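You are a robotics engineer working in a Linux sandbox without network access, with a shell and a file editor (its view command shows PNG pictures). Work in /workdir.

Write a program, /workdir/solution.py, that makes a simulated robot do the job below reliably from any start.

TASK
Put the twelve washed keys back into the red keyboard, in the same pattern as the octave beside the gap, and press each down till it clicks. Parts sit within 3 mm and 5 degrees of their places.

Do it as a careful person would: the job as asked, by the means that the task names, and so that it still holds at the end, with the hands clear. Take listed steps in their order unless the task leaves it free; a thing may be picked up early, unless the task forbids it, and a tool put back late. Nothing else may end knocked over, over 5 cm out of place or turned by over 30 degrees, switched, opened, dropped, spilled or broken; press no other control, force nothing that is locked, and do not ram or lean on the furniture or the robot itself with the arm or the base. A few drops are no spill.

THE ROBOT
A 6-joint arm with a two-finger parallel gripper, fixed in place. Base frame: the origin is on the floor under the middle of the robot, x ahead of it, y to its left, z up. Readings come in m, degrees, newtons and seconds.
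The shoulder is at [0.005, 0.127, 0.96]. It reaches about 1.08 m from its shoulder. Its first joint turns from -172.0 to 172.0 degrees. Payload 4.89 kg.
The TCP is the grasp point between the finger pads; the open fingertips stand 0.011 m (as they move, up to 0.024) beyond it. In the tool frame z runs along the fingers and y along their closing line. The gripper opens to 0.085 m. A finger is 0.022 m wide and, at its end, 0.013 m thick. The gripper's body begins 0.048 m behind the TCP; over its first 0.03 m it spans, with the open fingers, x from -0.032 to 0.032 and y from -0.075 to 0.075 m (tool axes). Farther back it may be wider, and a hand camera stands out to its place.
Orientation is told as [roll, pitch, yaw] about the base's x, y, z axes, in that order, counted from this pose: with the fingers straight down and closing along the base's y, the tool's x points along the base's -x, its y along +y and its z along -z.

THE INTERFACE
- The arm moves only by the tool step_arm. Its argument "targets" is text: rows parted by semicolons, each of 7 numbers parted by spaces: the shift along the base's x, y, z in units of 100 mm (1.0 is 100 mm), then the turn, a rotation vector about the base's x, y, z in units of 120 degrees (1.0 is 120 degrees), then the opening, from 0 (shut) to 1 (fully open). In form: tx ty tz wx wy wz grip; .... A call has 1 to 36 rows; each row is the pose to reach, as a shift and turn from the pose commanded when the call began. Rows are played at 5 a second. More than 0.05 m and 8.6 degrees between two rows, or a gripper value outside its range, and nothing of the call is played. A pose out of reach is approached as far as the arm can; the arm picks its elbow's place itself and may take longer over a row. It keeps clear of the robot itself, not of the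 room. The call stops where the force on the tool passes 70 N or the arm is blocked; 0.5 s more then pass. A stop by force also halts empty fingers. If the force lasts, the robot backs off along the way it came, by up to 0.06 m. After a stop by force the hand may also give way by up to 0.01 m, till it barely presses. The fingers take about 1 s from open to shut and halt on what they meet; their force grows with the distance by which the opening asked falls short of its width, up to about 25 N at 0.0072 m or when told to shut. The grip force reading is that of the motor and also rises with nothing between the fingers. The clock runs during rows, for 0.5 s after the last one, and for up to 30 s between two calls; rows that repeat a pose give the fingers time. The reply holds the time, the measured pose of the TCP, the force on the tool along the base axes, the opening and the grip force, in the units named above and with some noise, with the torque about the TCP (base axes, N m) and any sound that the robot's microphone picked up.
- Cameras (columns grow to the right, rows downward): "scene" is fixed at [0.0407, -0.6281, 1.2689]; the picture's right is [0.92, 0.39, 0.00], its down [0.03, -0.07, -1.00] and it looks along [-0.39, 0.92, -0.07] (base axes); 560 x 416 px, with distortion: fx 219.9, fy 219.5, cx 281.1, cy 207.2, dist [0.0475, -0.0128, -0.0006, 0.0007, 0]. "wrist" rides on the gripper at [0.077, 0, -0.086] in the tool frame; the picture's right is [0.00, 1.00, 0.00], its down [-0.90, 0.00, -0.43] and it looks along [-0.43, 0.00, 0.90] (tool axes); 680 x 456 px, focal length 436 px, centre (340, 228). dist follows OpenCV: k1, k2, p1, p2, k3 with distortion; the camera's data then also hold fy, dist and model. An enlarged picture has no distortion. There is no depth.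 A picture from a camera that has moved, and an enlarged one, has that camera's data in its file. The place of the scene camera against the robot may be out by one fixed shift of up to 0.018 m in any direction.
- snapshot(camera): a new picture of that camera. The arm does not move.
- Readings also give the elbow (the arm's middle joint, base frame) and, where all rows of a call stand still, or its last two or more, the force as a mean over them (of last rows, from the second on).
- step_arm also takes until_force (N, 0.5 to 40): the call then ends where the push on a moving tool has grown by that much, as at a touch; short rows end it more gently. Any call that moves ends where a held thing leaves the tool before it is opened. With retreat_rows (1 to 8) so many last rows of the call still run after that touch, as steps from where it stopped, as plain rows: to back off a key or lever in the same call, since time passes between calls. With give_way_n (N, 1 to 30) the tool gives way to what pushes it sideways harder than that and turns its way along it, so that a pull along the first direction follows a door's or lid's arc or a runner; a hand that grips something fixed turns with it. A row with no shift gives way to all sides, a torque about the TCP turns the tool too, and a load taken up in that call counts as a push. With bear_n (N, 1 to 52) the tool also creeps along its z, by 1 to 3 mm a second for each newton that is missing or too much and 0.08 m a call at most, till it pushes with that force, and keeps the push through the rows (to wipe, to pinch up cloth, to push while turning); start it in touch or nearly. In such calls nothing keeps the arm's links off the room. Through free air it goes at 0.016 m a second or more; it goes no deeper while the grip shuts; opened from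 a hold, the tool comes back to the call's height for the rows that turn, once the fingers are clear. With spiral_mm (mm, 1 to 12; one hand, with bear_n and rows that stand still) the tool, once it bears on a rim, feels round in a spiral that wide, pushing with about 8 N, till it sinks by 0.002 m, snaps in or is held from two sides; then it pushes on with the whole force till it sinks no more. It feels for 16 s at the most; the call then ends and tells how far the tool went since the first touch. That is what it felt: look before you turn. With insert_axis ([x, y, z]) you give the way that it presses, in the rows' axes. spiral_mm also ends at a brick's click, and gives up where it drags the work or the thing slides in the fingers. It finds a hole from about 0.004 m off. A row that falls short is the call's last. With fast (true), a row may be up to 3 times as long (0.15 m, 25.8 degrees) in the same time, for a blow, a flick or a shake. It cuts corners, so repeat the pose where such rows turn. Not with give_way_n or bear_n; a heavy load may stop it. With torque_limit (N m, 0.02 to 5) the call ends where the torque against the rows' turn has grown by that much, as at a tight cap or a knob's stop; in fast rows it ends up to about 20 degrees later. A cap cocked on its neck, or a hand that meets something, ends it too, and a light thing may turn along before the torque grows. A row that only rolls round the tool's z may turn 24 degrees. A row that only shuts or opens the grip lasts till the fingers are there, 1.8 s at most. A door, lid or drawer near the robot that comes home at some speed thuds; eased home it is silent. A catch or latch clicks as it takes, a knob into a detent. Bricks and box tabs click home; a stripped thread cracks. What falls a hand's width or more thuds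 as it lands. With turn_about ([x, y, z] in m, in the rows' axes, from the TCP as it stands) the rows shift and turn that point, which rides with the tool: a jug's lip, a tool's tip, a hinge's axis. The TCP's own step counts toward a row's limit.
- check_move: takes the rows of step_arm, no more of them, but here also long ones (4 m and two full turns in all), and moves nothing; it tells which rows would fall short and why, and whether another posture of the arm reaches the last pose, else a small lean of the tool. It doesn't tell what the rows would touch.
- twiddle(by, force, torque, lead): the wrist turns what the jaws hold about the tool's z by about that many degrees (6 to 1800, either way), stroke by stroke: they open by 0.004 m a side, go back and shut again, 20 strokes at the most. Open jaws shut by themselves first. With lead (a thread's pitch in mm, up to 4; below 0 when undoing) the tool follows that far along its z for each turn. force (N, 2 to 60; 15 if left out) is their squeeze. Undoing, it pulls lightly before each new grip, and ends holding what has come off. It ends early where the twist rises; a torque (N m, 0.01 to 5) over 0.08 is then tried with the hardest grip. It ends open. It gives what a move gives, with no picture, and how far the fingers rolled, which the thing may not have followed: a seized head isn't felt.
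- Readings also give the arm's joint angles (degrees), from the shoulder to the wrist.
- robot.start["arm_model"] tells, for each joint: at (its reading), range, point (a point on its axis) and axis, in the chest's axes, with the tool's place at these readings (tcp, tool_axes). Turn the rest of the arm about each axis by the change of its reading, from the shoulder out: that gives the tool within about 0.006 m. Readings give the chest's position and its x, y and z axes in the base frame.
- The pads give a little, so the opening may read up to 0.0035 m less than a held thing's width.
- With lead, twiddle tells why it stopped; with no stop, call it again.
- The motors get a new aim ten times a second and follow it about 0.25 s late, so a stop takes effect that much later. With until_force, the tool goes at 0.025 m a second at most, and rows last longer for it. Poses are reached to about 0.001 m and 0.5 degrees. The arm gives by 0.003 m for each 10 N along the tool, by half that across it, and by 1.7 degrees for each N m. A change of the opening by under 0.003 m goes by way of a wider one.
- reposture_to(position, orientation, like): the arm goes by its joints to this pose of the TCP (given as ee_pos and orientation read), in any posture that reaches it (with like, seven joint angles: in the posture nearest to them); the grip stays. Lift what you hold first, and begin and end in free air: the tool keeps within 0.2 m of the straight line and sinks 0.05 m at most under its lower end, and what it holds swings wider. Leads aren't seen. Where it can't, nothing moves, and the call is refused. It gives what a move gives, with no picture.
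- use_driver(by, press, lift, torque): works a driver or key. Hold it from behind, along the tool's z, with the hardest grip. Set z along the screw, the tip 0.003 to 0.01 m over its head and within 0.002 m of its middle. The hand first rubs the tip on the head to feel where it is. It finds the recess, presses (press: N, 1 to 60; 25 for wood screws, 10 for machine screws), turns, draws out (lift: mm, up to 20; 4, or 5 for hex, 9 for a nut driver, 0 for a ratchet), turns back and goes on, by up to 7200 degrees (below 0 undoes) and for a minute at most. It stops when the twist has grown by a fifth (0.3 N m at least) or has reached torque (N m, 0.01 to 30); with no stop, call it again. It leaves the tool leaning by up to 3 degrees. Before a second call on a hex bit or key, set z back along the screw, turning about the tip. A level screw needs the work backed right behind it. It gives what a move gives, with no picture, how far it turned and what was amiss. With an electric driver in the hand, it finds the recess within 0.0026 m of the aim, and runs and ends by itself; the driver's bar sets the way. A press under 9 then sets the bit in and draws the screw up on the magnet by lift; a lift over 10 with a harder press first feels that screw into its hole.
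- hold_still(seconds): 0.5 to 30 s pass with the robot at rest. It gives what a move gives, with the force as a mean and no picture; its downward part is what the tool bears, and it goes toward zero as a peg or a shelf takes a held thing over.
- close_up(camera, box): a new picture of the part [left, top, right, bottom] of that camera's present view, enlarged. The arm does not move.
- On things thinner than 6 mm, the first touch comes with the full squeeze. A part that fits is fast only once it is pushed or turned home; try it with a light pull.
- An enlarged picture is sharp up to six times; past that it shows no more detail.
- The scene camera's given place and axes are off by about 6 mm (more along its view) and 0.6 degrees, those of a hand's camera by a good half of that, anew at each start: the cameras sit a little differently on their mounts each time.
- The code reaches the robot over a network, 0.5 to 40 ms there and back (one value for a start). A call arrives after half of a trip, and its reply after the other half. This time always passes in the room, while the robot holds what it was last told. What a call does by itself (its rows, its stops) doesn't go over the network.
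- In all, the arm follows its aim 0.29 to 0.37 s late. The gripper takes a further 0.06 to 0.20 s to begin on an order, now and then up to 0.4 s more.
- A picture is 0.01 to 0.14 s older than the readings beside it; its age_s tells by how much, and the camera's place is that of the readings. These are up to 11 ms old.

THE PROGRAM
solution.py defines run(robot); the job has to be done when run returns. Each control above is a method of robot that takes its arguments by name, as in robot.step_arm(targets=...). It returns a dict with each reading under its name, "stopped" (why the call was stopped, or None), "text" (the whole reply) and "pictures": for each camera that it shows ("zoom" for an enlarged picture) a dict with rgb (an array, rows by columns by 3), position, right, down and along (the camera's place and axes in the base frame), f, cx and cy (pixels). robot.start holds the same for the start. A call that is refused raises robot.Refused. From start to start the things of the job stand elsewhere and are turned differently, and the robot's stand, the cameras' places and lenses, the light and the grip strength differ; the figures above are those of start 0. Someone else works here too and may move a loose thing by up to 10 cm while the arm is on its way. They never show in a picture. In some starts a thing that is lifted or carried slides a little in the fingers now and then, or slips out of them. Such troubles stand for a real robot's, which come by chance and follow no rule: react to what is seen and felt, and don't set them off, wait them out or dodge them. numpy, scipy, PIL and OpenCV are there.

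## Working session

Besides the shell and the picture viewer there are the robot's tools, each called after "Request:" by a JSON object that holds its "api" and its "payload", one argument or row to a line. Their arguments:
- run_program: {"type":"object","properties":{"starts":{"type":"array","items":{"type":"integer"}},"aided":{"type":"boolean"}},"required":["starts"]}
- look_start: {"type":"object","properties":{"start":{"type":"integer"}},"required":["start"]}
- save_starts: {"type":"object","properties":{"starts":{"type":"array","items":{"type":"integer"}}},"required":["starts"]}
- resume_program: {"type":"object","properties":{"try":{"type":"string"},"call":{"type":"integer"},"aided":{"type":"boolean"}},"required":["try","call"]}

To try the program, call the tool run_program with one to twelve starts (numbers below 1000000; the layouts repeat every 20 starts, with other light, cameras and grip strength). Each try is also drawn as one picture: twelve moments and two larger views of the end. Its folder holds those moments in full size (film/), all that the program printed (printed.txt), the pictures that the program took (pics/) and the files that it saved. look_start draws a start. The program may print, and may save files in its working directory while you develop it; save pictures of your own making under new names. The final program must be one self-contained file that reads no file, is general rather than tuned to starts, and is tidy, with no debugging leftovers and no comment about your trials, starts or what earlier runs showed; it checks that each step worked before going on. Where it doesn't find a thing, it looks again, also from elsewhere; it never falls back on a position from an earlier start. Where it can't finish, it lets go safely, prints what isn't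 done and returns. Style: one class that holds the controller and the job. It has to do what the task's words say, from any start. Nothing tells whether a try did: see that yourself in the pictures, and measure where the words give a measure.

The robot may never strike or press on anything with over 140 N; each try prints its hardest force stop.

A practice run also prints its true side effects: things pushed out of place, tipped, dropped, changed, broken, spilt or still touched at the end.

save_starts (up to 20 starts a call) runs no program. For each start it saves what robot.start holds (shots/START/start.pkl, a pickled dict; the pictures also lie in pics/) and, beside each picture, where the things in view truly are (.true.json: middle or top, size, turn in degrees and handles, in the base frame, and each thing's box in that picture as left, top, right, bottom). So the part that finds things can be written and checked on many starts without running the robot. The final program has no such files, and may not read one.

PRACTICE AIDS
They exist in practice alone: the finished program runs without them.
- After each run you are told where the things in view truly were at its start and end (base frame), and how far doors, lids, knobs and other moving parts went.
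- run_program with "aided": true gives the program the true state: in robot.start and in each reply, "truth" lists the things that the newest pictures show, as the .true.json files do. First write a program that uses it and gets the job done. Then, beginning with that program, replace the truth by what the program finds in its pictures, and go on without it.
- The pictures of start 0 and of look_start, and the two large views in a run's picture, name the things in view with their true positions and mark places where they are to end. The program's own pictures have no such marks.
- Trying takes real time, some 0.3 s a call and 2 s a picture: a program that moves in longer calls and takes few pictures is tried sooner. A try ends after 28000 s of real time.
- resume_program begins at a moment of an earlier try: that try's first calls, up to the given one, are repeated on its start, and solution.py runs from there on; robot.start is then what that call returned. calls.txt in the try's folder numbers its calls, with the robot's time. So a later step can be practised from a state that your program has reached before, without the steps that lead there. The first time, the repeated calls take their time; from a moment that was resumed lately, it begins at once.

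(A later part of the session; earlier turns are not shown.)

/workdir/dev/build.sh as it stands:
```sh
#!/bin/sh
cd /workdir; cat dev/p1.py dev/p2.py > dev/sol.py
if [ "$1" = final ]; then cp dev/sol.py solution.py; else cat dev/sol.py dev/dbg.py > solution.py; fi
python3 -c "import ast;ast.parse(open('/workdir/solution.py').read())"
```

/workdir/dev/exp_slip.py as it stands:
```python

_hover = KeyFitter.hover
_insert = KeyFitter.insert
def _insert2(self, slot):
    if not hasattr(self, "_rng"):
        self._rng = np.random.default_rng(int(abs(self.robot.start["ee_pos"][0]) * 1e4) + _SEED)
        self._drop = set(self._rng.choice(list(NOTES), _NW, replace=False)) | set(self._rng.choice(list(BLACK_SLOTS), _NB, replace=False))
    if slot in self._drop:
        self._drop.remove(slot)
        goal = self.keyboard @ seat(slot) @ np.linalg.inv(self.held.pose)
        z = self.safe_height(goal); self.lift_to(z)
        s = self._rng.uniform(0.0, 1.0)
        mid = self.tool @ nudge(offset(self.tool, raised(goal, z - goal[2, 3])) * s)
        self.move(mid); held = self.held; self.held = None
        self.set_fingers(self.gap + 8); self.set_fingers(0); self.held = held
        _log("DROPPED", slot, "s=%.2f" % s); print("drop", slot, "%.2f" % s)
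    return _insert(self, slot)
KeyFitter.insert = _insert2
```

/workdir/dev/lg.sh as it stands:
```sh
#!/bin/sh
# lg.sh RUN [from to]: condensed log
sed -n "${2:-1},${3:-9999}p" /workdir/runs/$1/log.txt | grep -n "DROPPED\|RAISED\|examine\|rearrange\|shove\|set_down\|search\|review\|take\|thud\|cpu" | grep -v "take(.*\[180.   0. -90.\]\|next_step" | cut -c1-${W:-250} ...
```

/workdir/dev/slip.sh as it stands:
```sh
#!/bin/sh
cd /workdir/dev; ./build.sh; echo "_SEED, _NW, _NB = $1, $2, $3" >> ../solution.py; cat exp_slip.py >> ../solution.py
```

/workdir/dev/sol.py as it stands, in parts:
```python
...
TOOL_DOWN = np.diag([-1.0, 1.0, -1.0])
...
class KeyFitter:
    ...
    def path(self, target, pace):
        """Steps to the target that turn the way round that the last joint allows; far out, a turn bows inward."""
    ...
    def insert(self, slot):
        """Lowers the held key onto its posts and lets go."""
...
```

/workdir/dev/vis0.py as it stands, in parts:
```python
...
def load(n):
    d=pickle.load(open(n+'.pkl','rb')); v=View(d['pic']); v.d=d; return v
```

Request:
{"api": "run_program", "payload": {
  "starts": [204,206,210,211,218,201]
}}

```text
start 204: the program ran to its end; ended at 907 s after 823 calls; force stops 0; side effects: none; picture: runs/041_start204/film.png
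truly, at the start (base frame, m): practice keyboard middle [-0.025, 0.928, 0.75], turned 131.0 degrees; red dot key middle [0.185, 0.648, 0.734], turned -45.0 degrees; orange dot key middle [0.34, 0.493, 0.734], turned -45.0 degrees; yellow dot key middle [0.247, 0.586, 0.734], turned -45.0 degrees; green dot key middle [0.309, 0.524, 0.734], turned -45.0 degrees; blue dot key middle [0.153, 0.68, 0.734], turned -45.0 degrees; purple dot key middle [0.278, 0.555, 0.734], turned -45.0 degrees; pink dot key middle [0.216, 0.617, 0.734], turned -45.0 degrees; black key middle [0.252, 0.747, 0.739], turned -45.0 degrees; black key middle [0.291, 0.709, 0.739], turned -45.0 degrees; black key middle [0.33, 0.67, 0.739], turned -45.0 degrees; black key middle [0.369, 0.631, 0.739], turned -45.0 degrees; black key middle [0.408, 0.592, 0.739], turned -45.0 degrees; drying tray middle [0.279, 0.619, 0.726], turned -45.0 degrees
truly, at the end (base frame, m): practice keyboard middle [-0.026, 0.922, 0.75], turned 136.0 degrees; red dot key middle [-0.022, 0.956, 0.746], turned 136.0 degrees; orange dot key middle [-0.039, 0.972, 0.746], turned 136.0 degrees; yellow dot key middle [-0.056, 0.989, 0.746], turned 136.0 degrees; green dot key middle [-0.073, 1.005, 0.746], turned 136.0 degrees; blue dot key middle [-0.09, 1.021, 0.746], turned 137.0 degrees; purple dot key middle [-0.107, 1.037, 0.746], turned 136.0 degrees; keyboard leaflet middle [0.183, 1.061, 0.853], turned -45.0 degrees
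All twelve keys are home.

start 206: the program ran to its end; ended at 523 s after 375 calls; force stops 0; side effects: none; picture: runs/041_start206/film.png
truly, at the start (base frame, m): practice keyboard middle [0.625, 0.693, 0.75], turned -86.0 degrees; red dot key middle [0.589, 0.278, 0.734], turned -90.0 degrees; orange dot key middle [0.589, 0.058, 0.734], turned -90.0 degrees; yellow dot key middle [0.589, 0.19, 0.734], turned -90.0 degrees; green dot key middle [0.589, 0.102, 0.734], turned -90.0 degrees; blue dot key middle [0.589, 0.322, 0.734], turned -90.0 degrees; purple dot key middle [0.589, 0.146, 0.734], turned -90.0 degrees; pink dot key middle [0.589, 0.234, 0.734], turned -90.0 degrees; black key middle [0.707, 0.3, 0.739], turned -90.0 degrees; black key middle [0.707, 0.245, 0.739], turned -90.0 degrees; black key middle [0.707, 0.19, 0.739], turned -90.0 degrees; black key middle [0.707, 0.135, 0.739], turned -90.0 degrees; black key middle [0.707, 0.08, 0.739], turned -90.0 degrees; drying tray middle [0.635, 0.19, 0.726], turned -90.0 degrees
truly, at the end (base frame, m): practice keyboard middle [0.625, 0.693, 0.75], turned -86.0 degrees; red dot key middle [0.6, 0.67, 0.746], turned -86.0 degrees; orange dot key middle [0.601, 0.647, 0.746], turned -86.0 degrees; yellow dot key middle [0.603, 0.623, 0.746], turned -86.0 degrees; green dot key middle [0.605, 0.6, 0.746], turned -86.0 degrees; blue dot key middle [0.607, 0.576, 0.746], turned -85.0 degrees; purple dot key middle [0.609, 0.553, 0.746], turned -86.0 degrees; pink dot key middle [0.61, 0.529, 0.746], turned -86.0 degrees; black key middle [0.625, 0.662, 0.752], turned -86.0 degrees; black key middle [0.627, 0.635, 0.751], turned -86.0 degrees; black key middle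 [0.63, 0.594, 0.752], turned -86.0 degrees; black key middle [0.632, 0.567, 0.752], turned -85.0 degrees; black key middle [0.634, 0.54, 0.751], turned -86.0 degrees; keyboard leaflet middle [0.878, 0.474, 0.853], turned -89.0 degrees
All twelve keys are home.

start 210: the program ran to its end; ended at 445 s after 325 calls; force stops 0; side effects: none; picture: runs/041_start210/film.png
truly, at the start (base frame, m): practice keyboard middle [0.041, 0.767, 0.75], turned -44.0 degrees; red dot key middle [0.255, 0.507, 0.734], turned -45.0 degrees; orange dot key middle [0.411, 0.351, 0.734], turned -45.0 degrees; yellow dot key middle [0.317, 0.445, 0.734], turned -45.0 degrees; green dot key middle [0.38, 0.383, 0.734], turned -45.0 degrees; blue dot key middle [0.224, 0.538, 0.734], turned -45.0 degrees; purple dot key middle [0.349, 0.414, 0.734], turned -45.0 degrees; pink dot key middle [0.286, 0.476, 0.734], turned -45.0 degrees; black key middle [0.323, 0.606, 0.739], turned -45.0 degrees; black key middle [0.362, 0.567, 0.739], turned -45.0 degrees; black key middle [0.401, 0.528, 0.739], turned -45.0 degrees; black key middle [0.44, 0.489, 0.739], turned -45.0 degrees; black key middle [0.479, 0.45, 0.739], turned -45.0 degrees; drying tray middle [0.35, 0.477, 0.726], turned -45.0 degrees; keyboard leaflet middle [0.205, 0.96, 0.853], turned -48.0 degrees
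truly, at the end (base frame, m): practice keyboard middle [0.041, 0.767, 0.75], turned -44.0 degrees; red dot key middle [0.038, 0.732, 0.746], turned -44.0 degrees; orange dot key middle [0.055, 0.716, 0.746], turned -44.0 degrees; yellow dot key middle [0.072, 0.7, 0.746], turned -44.0 degrees; green dot key middle [0.089, 0.684, 0.746], turned -44.0 degrees; blue dot key middle [0.106, 0.667, 0.746], turned -44.0 degrees; purple dot key middle [0.123, 0.651, 0.746], turned -44.0 degrees; pink dot key middle [0.14, 0.635, 0.746], turned -44.0 degrees; black key middle [0.061, 0.744, 0.752], turned -44.0 degrees; black key middle [0.082, 0.724, 0.752], turned -44.0 degrees; black key middle [0.112, 0.696, 0.751], turned -43.0 degrees; black key middle [0.131, 0.678, 0.752], turned -44.0 degrees; black key middle [0.151, 0.659, 0.751], turned -43.0 degrees; keyboard leaflet middle [0.205, 0.96, 0.853], turned -48.0 degrees
All twelve keys are home.

start 211: the program ran to its end; ended at 490 s after 356 calls; force stops 0; side effects: none; picture: runs/041_start211/film.png
truly, at the start (base frame, m): practice keyboard middle [0.016, 0.713, 0.75], turned -43.0 degrees; red dot key middle [0.22, 0.472, 0.734], turned -45.0 degrees; orange dot key middle [0.375, 0.316, 0.734], turned -45.0 degrees; yellow dot key middle [0.282, 0.409, 0.734], turned -45.0 degrees; green dot key middle [0.344, 0.347, 0.734], turned -45.0 degrees; blue dot key middle [0.189, 0.503, 0.734], turned -45.0 degrees; purple dot key middle [0.313, 0.378, 0.734], turned -45.0 degrees; pink dot key middle [0.251, 0.441, 0.734], turned -45.0 degrees; black key middle [0.288, 0.571, 0.739], turned -45.0 degrees; black key middle [0.327, 0.532, 0.739], turned -45.0 degrees; black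 key middle [0.366, 0.493, 0.739], turned -45.0 degrees; black key middle [0.404, 0.454, 0.739], turned -45.0 degrees; black key middle [0.443, 0.415, 0.739], turned -45.0 degrees
truly, at the end (base frame, m): practice keyboard middle [0.016, 0.713, 0.75], turned -43.0 degrees; red dot key middle [0.013, 0.679, 0.746], turned -43.0 degrees; orange dot key middle [0.03, 0.663, 0.746], turned -43.0 degrees; yellow dot key middle [0.047, 0.647, 0.746], turned -43.0 degrees; green dot key middle [0.065, 0.63, 0.746], turned -43.0 degrees; blue dot key middle [0.082, 0.614, 0.746], turned -43.0 degrees; purple dot key middle [0.099, 0.598, 0.746], turned -43.0 degrees; pink dot key middle [0.116, 0.582, 0.746], turned -43.0 degrees; black key middle [0.037, 0.69, 0.752], turned -43.0 degrees; black key middle [0.057, 0.671, 0.751], turned -43.0 degrees; black key middle [0.088, 0.643, 0.752], turned -43.0 degrees; black key middle [0.107, 0.625, 0.752], turned -43.0 degrees; black key middle [0.127, 0.606, 0.751], turned -43.0 degrees; keyboard leaflet middle [0.138, 0.946, 0.853], turned -44.0 degrees
All twelve keys are home.

start 218: the program ran to its end; ended at 528 s after 363 calls; force stops 0; side effects: none; picture: runs/041_start218/film.png
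truly, at the start (base frame, m): practice keyboard middle [0.615, 0.665, 0.75], turned -85.0 degrees; red dot key middle [0.589, 0.328, 0.734], turned -90.0 degrees; orange dot key middle [0.589, 0.108, 0.734], turned -90.0 degrees; yellow dot key middle [0.589, 0.24, 0.734], turned -90.0 degrees; green dot key middle [0.589, 0.152, 0.734], turned -90.0 degrees; blue dot key middle [0.589, 0.372, 0.734], turned -90.0 degrees; purple dot key middle [0.589, 0.196, 0.734], turned -90.0 degrees; pink dot key middle [0.589, 0.284, 0.734], turned -90.0 degrees; black key middle [0.707, 0.35, 0.739], turned -90.0 degrees; black key middle [0.707, 0.295, 0.739], turned -90.0 degrees; black key middle [0.707, 0.24, 0.739], turned -90.0 degrees; black key middle [0.707, 0.185, 0.739], turned -90.0 degrees; black key middle [0.707, 0.13, 0.739], turned -90.0 degrees
truly, at the end (base frame, m): practice keyboard middle [0.615, 0.665, 0.75], turned -85.0 degrees; red dot key middle [0.589, 0.642, 0.746], turned -85.0 degrees; orange dot key middle [0.591, 0.619, 0.746], turned -85.0 degrees; yellow dot key middle [0.593, 0.595, 0.746], turned -85.0 degrees; green dot key middle [0.595, 0.572, 0.746], turned -85.0 degrees; blue dot key middle [0.597, 0.548, 0.746], turned -85.0 degrees; purple dot key middle [0.598, 0.525, 0.746], turned -85.0 degrees; pink dot key middle [0.6, 0.502, 0.746], turned -85.0 degrees; black key middle [0.614, 0.635, 0.752], turned -86.0 degrees; black key middle [0.617, 0.607, 0.752], turned -85.0 degrees; black key middle [0.62, 0.566, 0.752], turned -85.0 degrees; black key middle [0.622, 0.539, 0.752], turned -85.0 degrees; black key middle [0.624, 0.512, 0.752], turned -86.0 degrees; keyboard leaflet middle [0.877, 0.61, 0.853], turned -90.0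 degrees
All twelve keys are home.

start 201: the program ran to its end; ended at 570 s after 409 calls; force stops 0; side effects: none; picture: runs/041_start201/film.png
truly, at the start (base frame, m): practice keyboard middle [0.064, 0.804, 0.75], turned -40.0 degrees; red dot key middle [0.291, 0.542, 0.734], turned -45.0 degrees; orange dot key middle [0.446, 0.387, 0.734], turned -45.0 degrees; yellow dot key middle [0.353, 0.48, 0.734], turned -45.0 degrees; green dot key middle [0.415, 0.418, 0.734], turned -45.0 degrees; blue dot key middle [0.26, 0.573, 0.734], turned -45.0 degrees; purple dot key middle [0.384, 0.449, 0.734], turned -45.0 degrees; pink dot key middle [0.322, 0.511, 0.734], turned -45.0 degrees; black key middle [0.359, 0.641, 0.739], turned -45.0 degrees; black key middle [0.397, 0.602, 0.739], turned -45.0 degrees; black key middle [0.436, 0.564, 0.739], turned -45.0 degrees; black key middle [0.475, 0.525, 0.739], turned -45.0 degrees; black key middle [0.514, 0.486, 0.739], turned -45.0 degrees
truly, at the end (base frame, m): practice keyboard middle [0.064, 0.804, 0.75], turned -40.0 degrees; red dot key middle [0.063, 0.769, 0.746], turned -40.0 degrees; orange dot key middle [0.081, 0.754, 0.746], turned -40.0 degrees; yellow dot key middle [0.099, 0.739, 0.746], turned -40.0 degrees; green dot key middle [0.117, 0.724, 0.746], turned -40.0 degrees; blue dot key middle [0.135, 0.709, 0.746], turned -39.0 degrees; purple dot key middle [0.153, 0.694, 0.746], turned -40.0 degrees; pink dot key middle [0.171, 0.679, 0.746], turned -40.0 degrees; black key middle [0.086, 0.782, 0.751], turned -40.0 degrees; black key middle [0.107, 0.764, 0.751], turned -40.0 degrees; black key middle [0.139, 0.738, 0.752], turned -40.0 degrees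; black key middle [0.16, 0.721, 0.751], turned -40.0 degrees; black key middle [0.18, 0.704, 0.752], turned -40.0 degrees; keyboard leaflet middle [0.277, 0.964, 0.853], turned -47.0 degrees
All twelve keys are home.
```

```bash
cd /workdir/dev; ./slip.sh 7 0 2; md5sum ../solution.py
```

```text
807dabc4f9cac6332f60c63c430dead1  ../solution.py
```

Request:
{"api": "run_program", "payload": {
  "starts": [8,13,17]
}}

```text
start 8: the program ran to its end; ended at 947 s after 625 calls; force stops 0; side effects: none; picture: runs/042_start8/film.png
truly, at the start (base frame, m): practice keyboard middle [0.037, 0.837, 0.75], turned -55.0 degrees; red dot key middle [0.255, 0.578, 0.734], turned -45.0 degrees; orange dot key middle [0.411, 0.422, 0.734], turned -45.0 degrees; yellow dot key middle [0.317, 0.515, 0.734], turned -45.0 degrees; green dot key middle [0.38, 0.453, 0.734], turned -45.0 degrees; blue dot key middle [0.224, 0.609, 0.734], turned -45.0 degrees; purple dot key middle [0.349, 0.484, 0.734], turned -45.0 degrees; pink dot key middle [0.286, 0.547, 0.734], turned -45.0 degrees; black key middle [0.323, 0.677, 0.739], turned -45.0 degrees; black key middle [0.362, 0.638, 0.739], turned -45.0 degrees; black key middle [0.401, 0.599, 0.739], turned -45.0 degrees; black key middle [0.44, 0.56, 0.739], turned -45.0 degrees; black key middle [0.479, 0.521, 0.739], turned -45.0 degrees
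truly, at the end (base frame, m): practice keyboard middle [0.037, 0.837, 0.75], turned -55.0 degrees; red dot key middle [0.027, 0.803, 0.746], turned -55.0 degrees; orange dot key middle [0.04, 0.784, 0.746], turned -55.0 degrees; yellow dot key middle [0.054, 0.765, 0.746], turned -55.0 degrees; green dot key middle [0.067, 0.746, 0.746], turned -55.0 degrees; blue dot key middle [0.081, 0.727, 0.746], turned -55.0 degrees; purple dot key middle [0.095, 0.708, 0.746], turned -55.0 degrees; pink dot key middle [0.108, 0.688, 0.746], turned -55.0 degrees; black key middle [0.052, 0.81, 0.752], turned -55.0 degrees; black key middle [0.069, 0.787, 0.752], turned -55.0 degrees; black key middle [0.092, 0.754, 0.752], turned -54.0 degrees; black key middle [0.124, 0.71, 0.751], turned -55.0 degrees; black key middle [0.108, 0.732, 0.752], turned -55.0 degrees; keyboard leaflet middle [0.21, 1.026, 0.853], turned -45.0 degrees
drop G# 0.80
Setback: the key slipped out of the fingers.
drop A# 0.57
Setback: the key slipped out of the fingers.
All twelve keys are home.

start 13: the program ran to its end; ended at 895 s after 610 calls; force stops 0; side effects: none; picture: runs/042_start13/film.png
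truly, at the start (base frame, m): practice keyboard middle [0.025, 0.928, 0.75], turned -42.0 degrees; red dot key middle [0.255, 0.648, 0.734], turned -45.0 degrees; orange dot key middle [0.411, 0.493, 0.734], turned -45.0 degrees; yellow dot key middle [0.317, 0.586, 0.734], turned -45.0 degrees; green dot key middle [0.38, 0.524, 0.734], turned -45.0 degrees; blue dot key middle [0.224, 0.68, 0.734], turned -45.0 degrees; purple dot key middle [0.349, 0.555, 0.734], turned -45.0 degrees; pink dot key middle [0.286, 0.617, 0.734], turned -45.0 degrees; black key middle [0.323, 0.747, 0.739], turned -45.0 degrees; black key middle [0.362, 0.709, 0.739], turned -45.0 degrees; black key middle [0.401, 0.67, 0.739], turned -45.0 degrees; black key middle [0.44, 0.631, 0.739], turned -45.0 degrees; black key middle [0.479, 0.592, 0.739], turned -45.0 degrees; drying tray middle [0.35, 0.619, 0.726], turned -45.0 degrees
truly, at the end (base frame, m): practice keyboard middle [0.025, 0.929, 0.75], turned -42.0 degrees; red dot key middle [0.022, 0.894, 0.746], turned -42.0 degrees; orange dot key middle [0.04, 0.878, 0.746], turned -42.0 degrees; yellow dot key middle [0.057, 0.862, 0.746], turned -42.0 degrees; green dot key middle [0.074, 0.847, 0.746], turned -42.0 degrees; blue dot key middle [0.092, 0.831, 0.746], turned -42.0 degrees; purple dot key middle [0.109, 0.815, 0.746], turned -42.0 degrees; pink dot key middle [0.127, 0.799, 0.746], turned -42.0 degrees; black key middle [0.046, 0.906, 0.752], turned -42.0 degrees; black key middle [0.067, 0.887, 0.752], turned -42.0 degrees; black key middle [0.117, 0.842, 0.752], turned -42.0 degrees; black key middle [0.137, 0.823, 0.752], turned -42.0 degrees; black key middle [0.097, 0.859, 0.751], turned -42.0 degrees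; keyboard leaflet middle [0.278, 1.051, 0.853], turned -43.0 degrees
drop F# 0.16
Setback: the key slipped out of the fingers.
drop A# 0.64
Setback: the key slipped out of the fingers.
All twelve keys are home.

start 17: the program ran to its end; ended at 921 s after 652 calls; force stops 0; side effects: none; picture: runs/042_start17/film.png
truly, at the start (base frame, m): practice keyboard middle [-0.007, 0.847, 0.75], turned -51.0 degrees; red dot key middle [0.183, 0.581, 0.734], turned -45.0 degrees; orange dot key middle [0.338, 0.425, 0.734], turned -45.0 degrees; yellow dot key middle [0.245, 0.519, 0.734], turned -45.0 degrees; green dot key middle [0.307, 0.456, 0.734], turned -45.0 degrees; blue dot key middle [0.152, 0.613, 0.734], turned -45.0 degrees; purple dot key middle [0.276, 0.487, 0.734], turned -45.0 degrees; pink dot key middle [0.214, 0.55, 0.734], turned -45.0 degrees; black key middle [0.252, 0.68, 0.739], turned -45.0 degrees; black key middle [0.291, 0.641, 0.739], turned -45.0 degrees; black key middle [0.329, 0.601, 0.739], turned -45.0 degrees; black key middle [0.368, 0.562, 0.739], turned -45.0 degrees; black key middle [0.406, 0.523, 0.739], turned -45.0 degrees; drying tray middle [0.278, 0.551, 0.726], turned -45.0 degrees; valve guard middle [0.428, 0.194, 0.747], turned 45.0 degrees; bulbous rectifier valve middle [0.55, 0.182, 0.802], turned -15.0 degrees
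truly, at the end (base frame, m): practice keyboard middle [-0.007, 0.847, 0.75], turned -51.0 degrees; red dot key middle [-0.015, 0.813, 0.746], turned -51.0 degrees; orange dot key middle [-0.001, 0.795, 0.746], turned -51.0 degrees; yellow dot key middle [0.014, 0.777, 0.746], turned -51.0 degrees; green dot key middle [0.029, 0.759, 0.746], turned -51.0 degrees; blue dot key middle [0.044, 0.74, 0.746], turned -51.0 degrees; purple dot key middle [0.059, 0.722, 0.746], turned -51.0 degrees; pink dot key middle [0.074, 0.704, 0.746], turned -51.0 degrees; black key middle [0.088, 0.726, 0.752], turned -51.0 degrees; black key middle [0.01, 0.822, 0.751], turned -51.0 degrees; black key middle [0.027, 0.8, 0.752], turned -51.0 degrees; black key middle [0.071, 0.747, 0.751], turned -51.0 degrees; black key middle [0.053, 0.768, 0.751], turned -51.0 degrees; keyboard leaflet middle [0.189, 0.981, 0.853], turned -45.0 degrees
drop C# 0.32
Setback: the key slipped out of the fingers.
Setback: a place is out of the arm's reach.
Setback: a place is out of the arm's reach.
Setback: a place is out of the arm's reach.
drop F# 0.61
Setback: the key slipped out of the fingers.
All twelve keys are home.
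```

```bash
cd /workdir/runs; r=042_start17; n=$(grep -n "out of the arm" $r/log.txt | head -1 | cut -d: -f1); sed -n "$((n-3)),$((n+26))p" $r/log.txt | grep -v "look_from_above\|track_key\|free_hand" | cut -c1-210 | sed 's/  */ /g; s/ -> RAISED Setback/ !!/; s/\[view[^]]*\]//'; echo; W=170 ../dev/lg.sh 042_start13 | grep -v "examine" | tail -22; grep -n "  !" 042_start13/log.txt | grep -v snap | cut -c1-160
```

```text
 t345 set_fingers(0) gap 0.0
DROPPED C# s=0.32
 t347 insert(C#) !!('the key slipped out of the fingers')
 t350 recover() !!("a place is out of the arm's reach")
 t350 set_fingers(6.00) gap 6.1
 t358 seek([ 0.2 812.7 745.4], 330)
 t358 examine([ 0.2 812.7 745.4], 330) ->  missing # | #0.93 #0.85 #0.96 blk[367.8 562.1 754.3][ 0.2 0.1 -45.4]q0.74
 t368 search() !!("a place is out of the arm's reach")
 t368 locate_tray() [277.6 550.9 720.4][ 0. 0. 134.5]
 t391 seek([277.6 550.9 745.4], 420) !!("a place is out of the arm's reach")
 t391 examine([277.6 550.9 745.4], 420) !!("a place is out of the arm's reach") missing # | #0.93 #0.85 #0.96 blk[367.8 562.1 754.3][ 0.2 0.1 -45.4]q0.74
 t399 recover() !!("a place is out of the arm's reach")
 t399 set_fingers(6.20) gap 5.8
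 t407 seek([211.8 425.6 745.4], 330)
 t407 examine([211.8 425.6 745.4], 330) ->  missing # | #0.93 #0.85 #0.96 blk[367.8 562.1 754.3][ 0.2 0.1 -45.4]q0.74
 t417 search() !!("a place is out of the arm's reach")
 t417 locate_tray() [277.4 550.7 720.4][ 0. 0. 134.5]
 t431 seek([277.4 550.7 745.4], 420) !!("a place is out of the arm's reach")
 t431 examine([277.4 550.7 745.4], 420) !!("a place is out of the arm's reach") missing # | #0.93 #0.85 #0.96 blk[367.8 562.1 754.3][ 0.2 0.1 -45.4]q0.74
 t439 recover() !!("a place is out of the arm's reach")
 t439 set_fingers(6.10) gap 5.8

6: t23 search() -> True
213:DROPPED F# s=0.16
214: t447 insert(F#) -> RAISED Setback('the key slipped out of the fingers')
222: t467 search() -> True
255:DROPPED A# s=0.64
256: t563 insert(A#) -> RAISED Setback('the key slipped out of the fingers')
292: t658 rearrange(blk[221.3 775.8 727.5][-12. -88.3 -24.5]q0.74) -> False
293: t658 shove(blk[221.3 775.8 727.5][-12. -88.3 -24.5]q0.74) -> True
299: t696 rearrange(blk[281.2 853.8 726.5][-103. -89.7 64.1]q0.89) -> True
300: t700 take(blk[281.2 853.8 726.5][-103. -89.7 64.1]q0.89, [ 19.9 20. -15.2][ 90. 0. -90.], 30.30)
304: t709 set_down([-1. -0. -0.]) -> blk[360.6 630.6 730.6][-134.8 -90. 0. ]q0.00
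312: t744 rearrange(blk[360.2 630.4 729.9][-172.5 -89.1 37.7]q0.87) -> True
313: t750 take(blk[360.2 630.4 729.9][-172.5 -89.1 37.7]q0.87, [ 20.5 -37.1 -15.2][-90. 0. 45.], 30.30)
317: t757 set_down([0. 1. 0.]) -> blk[339.3 609.1 766.8][-90. 0. 135.2]q0.00
325: t795 rearrange(blk[339.3 609.2 766.4][-90.2 0. 134.9]q0.87) -> True
326: t799 take(blk[339.3 609.2 766.4][-90.2 0. 134.9]q0.87, [ 0. -37.1 7.9][180. -45. 90.], 12.30)
330: t805 set_down([-0. -0. -1.]) -> blk[350. 619.8 754.7][ 0. 0. -134.8]q0.00
356: t880 review()
360:cpu 105 views 85
```

```bash
cd /workdir; awk '$2>386 && $2<400' runs/042_start17/calls.txt | tr '\n' ';'; python3 - <<'E'
import pickle,sys,numpy as np
sys.path.insert(0,'/workdir/dev')
from sol import *
np.set_printoptions(precision=1,suppress=True,linewidth=200)
V=pickle.load(open('/workdir/runs/042_start17/views.pkl','rb'))
print()
for n,v in enumerate(V):
    if 7<=n<=12 or (len(v['home'])==7 and v['held'] is None and np.linalg.norm(v['tool'][:2,3]-(250,500))<190 and v['tool'][2,3]>1000): print(n,v['tool'][:3,3],Rotation.from_matrix(v['tool'][:3,:3]@TOOL_DOWN).as_euler('xyz',degrees=True),end=' | ')
E
grep -n "seek(\[277" runs/042_start17/log.txt | cut -c1-100
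```

```text
273 386.8 s step_arm;274 386.8 s check_move;275 390.8 s step_arm;276 390.8 s snapshot;277 390.9 s check_move;278 393.0 s step_arm;279 393.0 s snapshot;280 393.1 s check_move;281 395.4 s step_arm;282 395.4 s snapshot;283 395.5 s check_move;284 396.9 s step_arm;285 397.8 s step_arm;286 398.6 s step_arm;287 399.4 s step_arm;
7 [ 260.9  484.5 1063.8] [-0.  -0.3 67.6] | 8 [ 239.6  521.5 1065.3] [ 0.1  0.4 39.2] | 9 [ 317.5  387.6 1029. ] [27.7 -5.  39.1] | 10 [ 126.2  622.1 1022. ] [-27.8  -5.2  39.2] | 11 [176.5 582.3 825.2] [ 0.  -0.1 44.4] | 12 [-22.3 811.6 822.8] [ 0.1  0.1 38.8] | 35 [ 254.9  482.7 1058.7] [-0.3  0.2 67.5] | 36 [ 241.2  523.1 1071. ] [ 0.1  0.1 39.2] | 37 [ 321.3  388.5 1025.2] [28.2 -5.1 39. ] | 42 [ 255.9  483.4 1059.3] [-0.  -0.1 67.3] | 43 [ 242.4  520.6 1069.7] [-0.2 -0.  39.5] | 44 [ 317.3  389.2 1026.4] [28.1 -4.8 38.9] | 49 [ 257.6  483.  1060. ] [ 0.2 -0.1 67.7] | 50 [ 243.6  522.8 1071.2] [-0.3 -0.1 38.8] | 51 [ 317.6  387.3 1027.3] [28.1 -4.9 39.2] | 56 [ 256.9  482.4 1056.2] [ 0.1 -0.  67.5] | 57 [ 240.8  522.2 1068. ] [-0.3  0.2 39.3] | 58 [ 318.3  388.7 1027.2] [28.1 -5.1 38.8] | 59 [ 125.4  624.7 1023.3] [-28.1  -4.8  39. ] | 9:  t31 seek([277.4 550.6 745.4], 420)
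166:   t391 seek([277.6 550.9 745.4], 420) -> RAISED Setback("a place is out of the arm's reach")
178:   t431 seek([277.4 550.7 745.4], 420) -> RAISED Setback("a place is out of the arm's reach")
190:   t470 seek([277.6 550.7 745.4], 420) -> RAISED Setback("a place is out of the arm's reach")
202:   t507 seek([277.6 550.7 745.4], 420)
325:   t806 seek([277.4 551.4 766.7], 280)
338:   t854 seek([277.4 551.4 739.5], 280)
```

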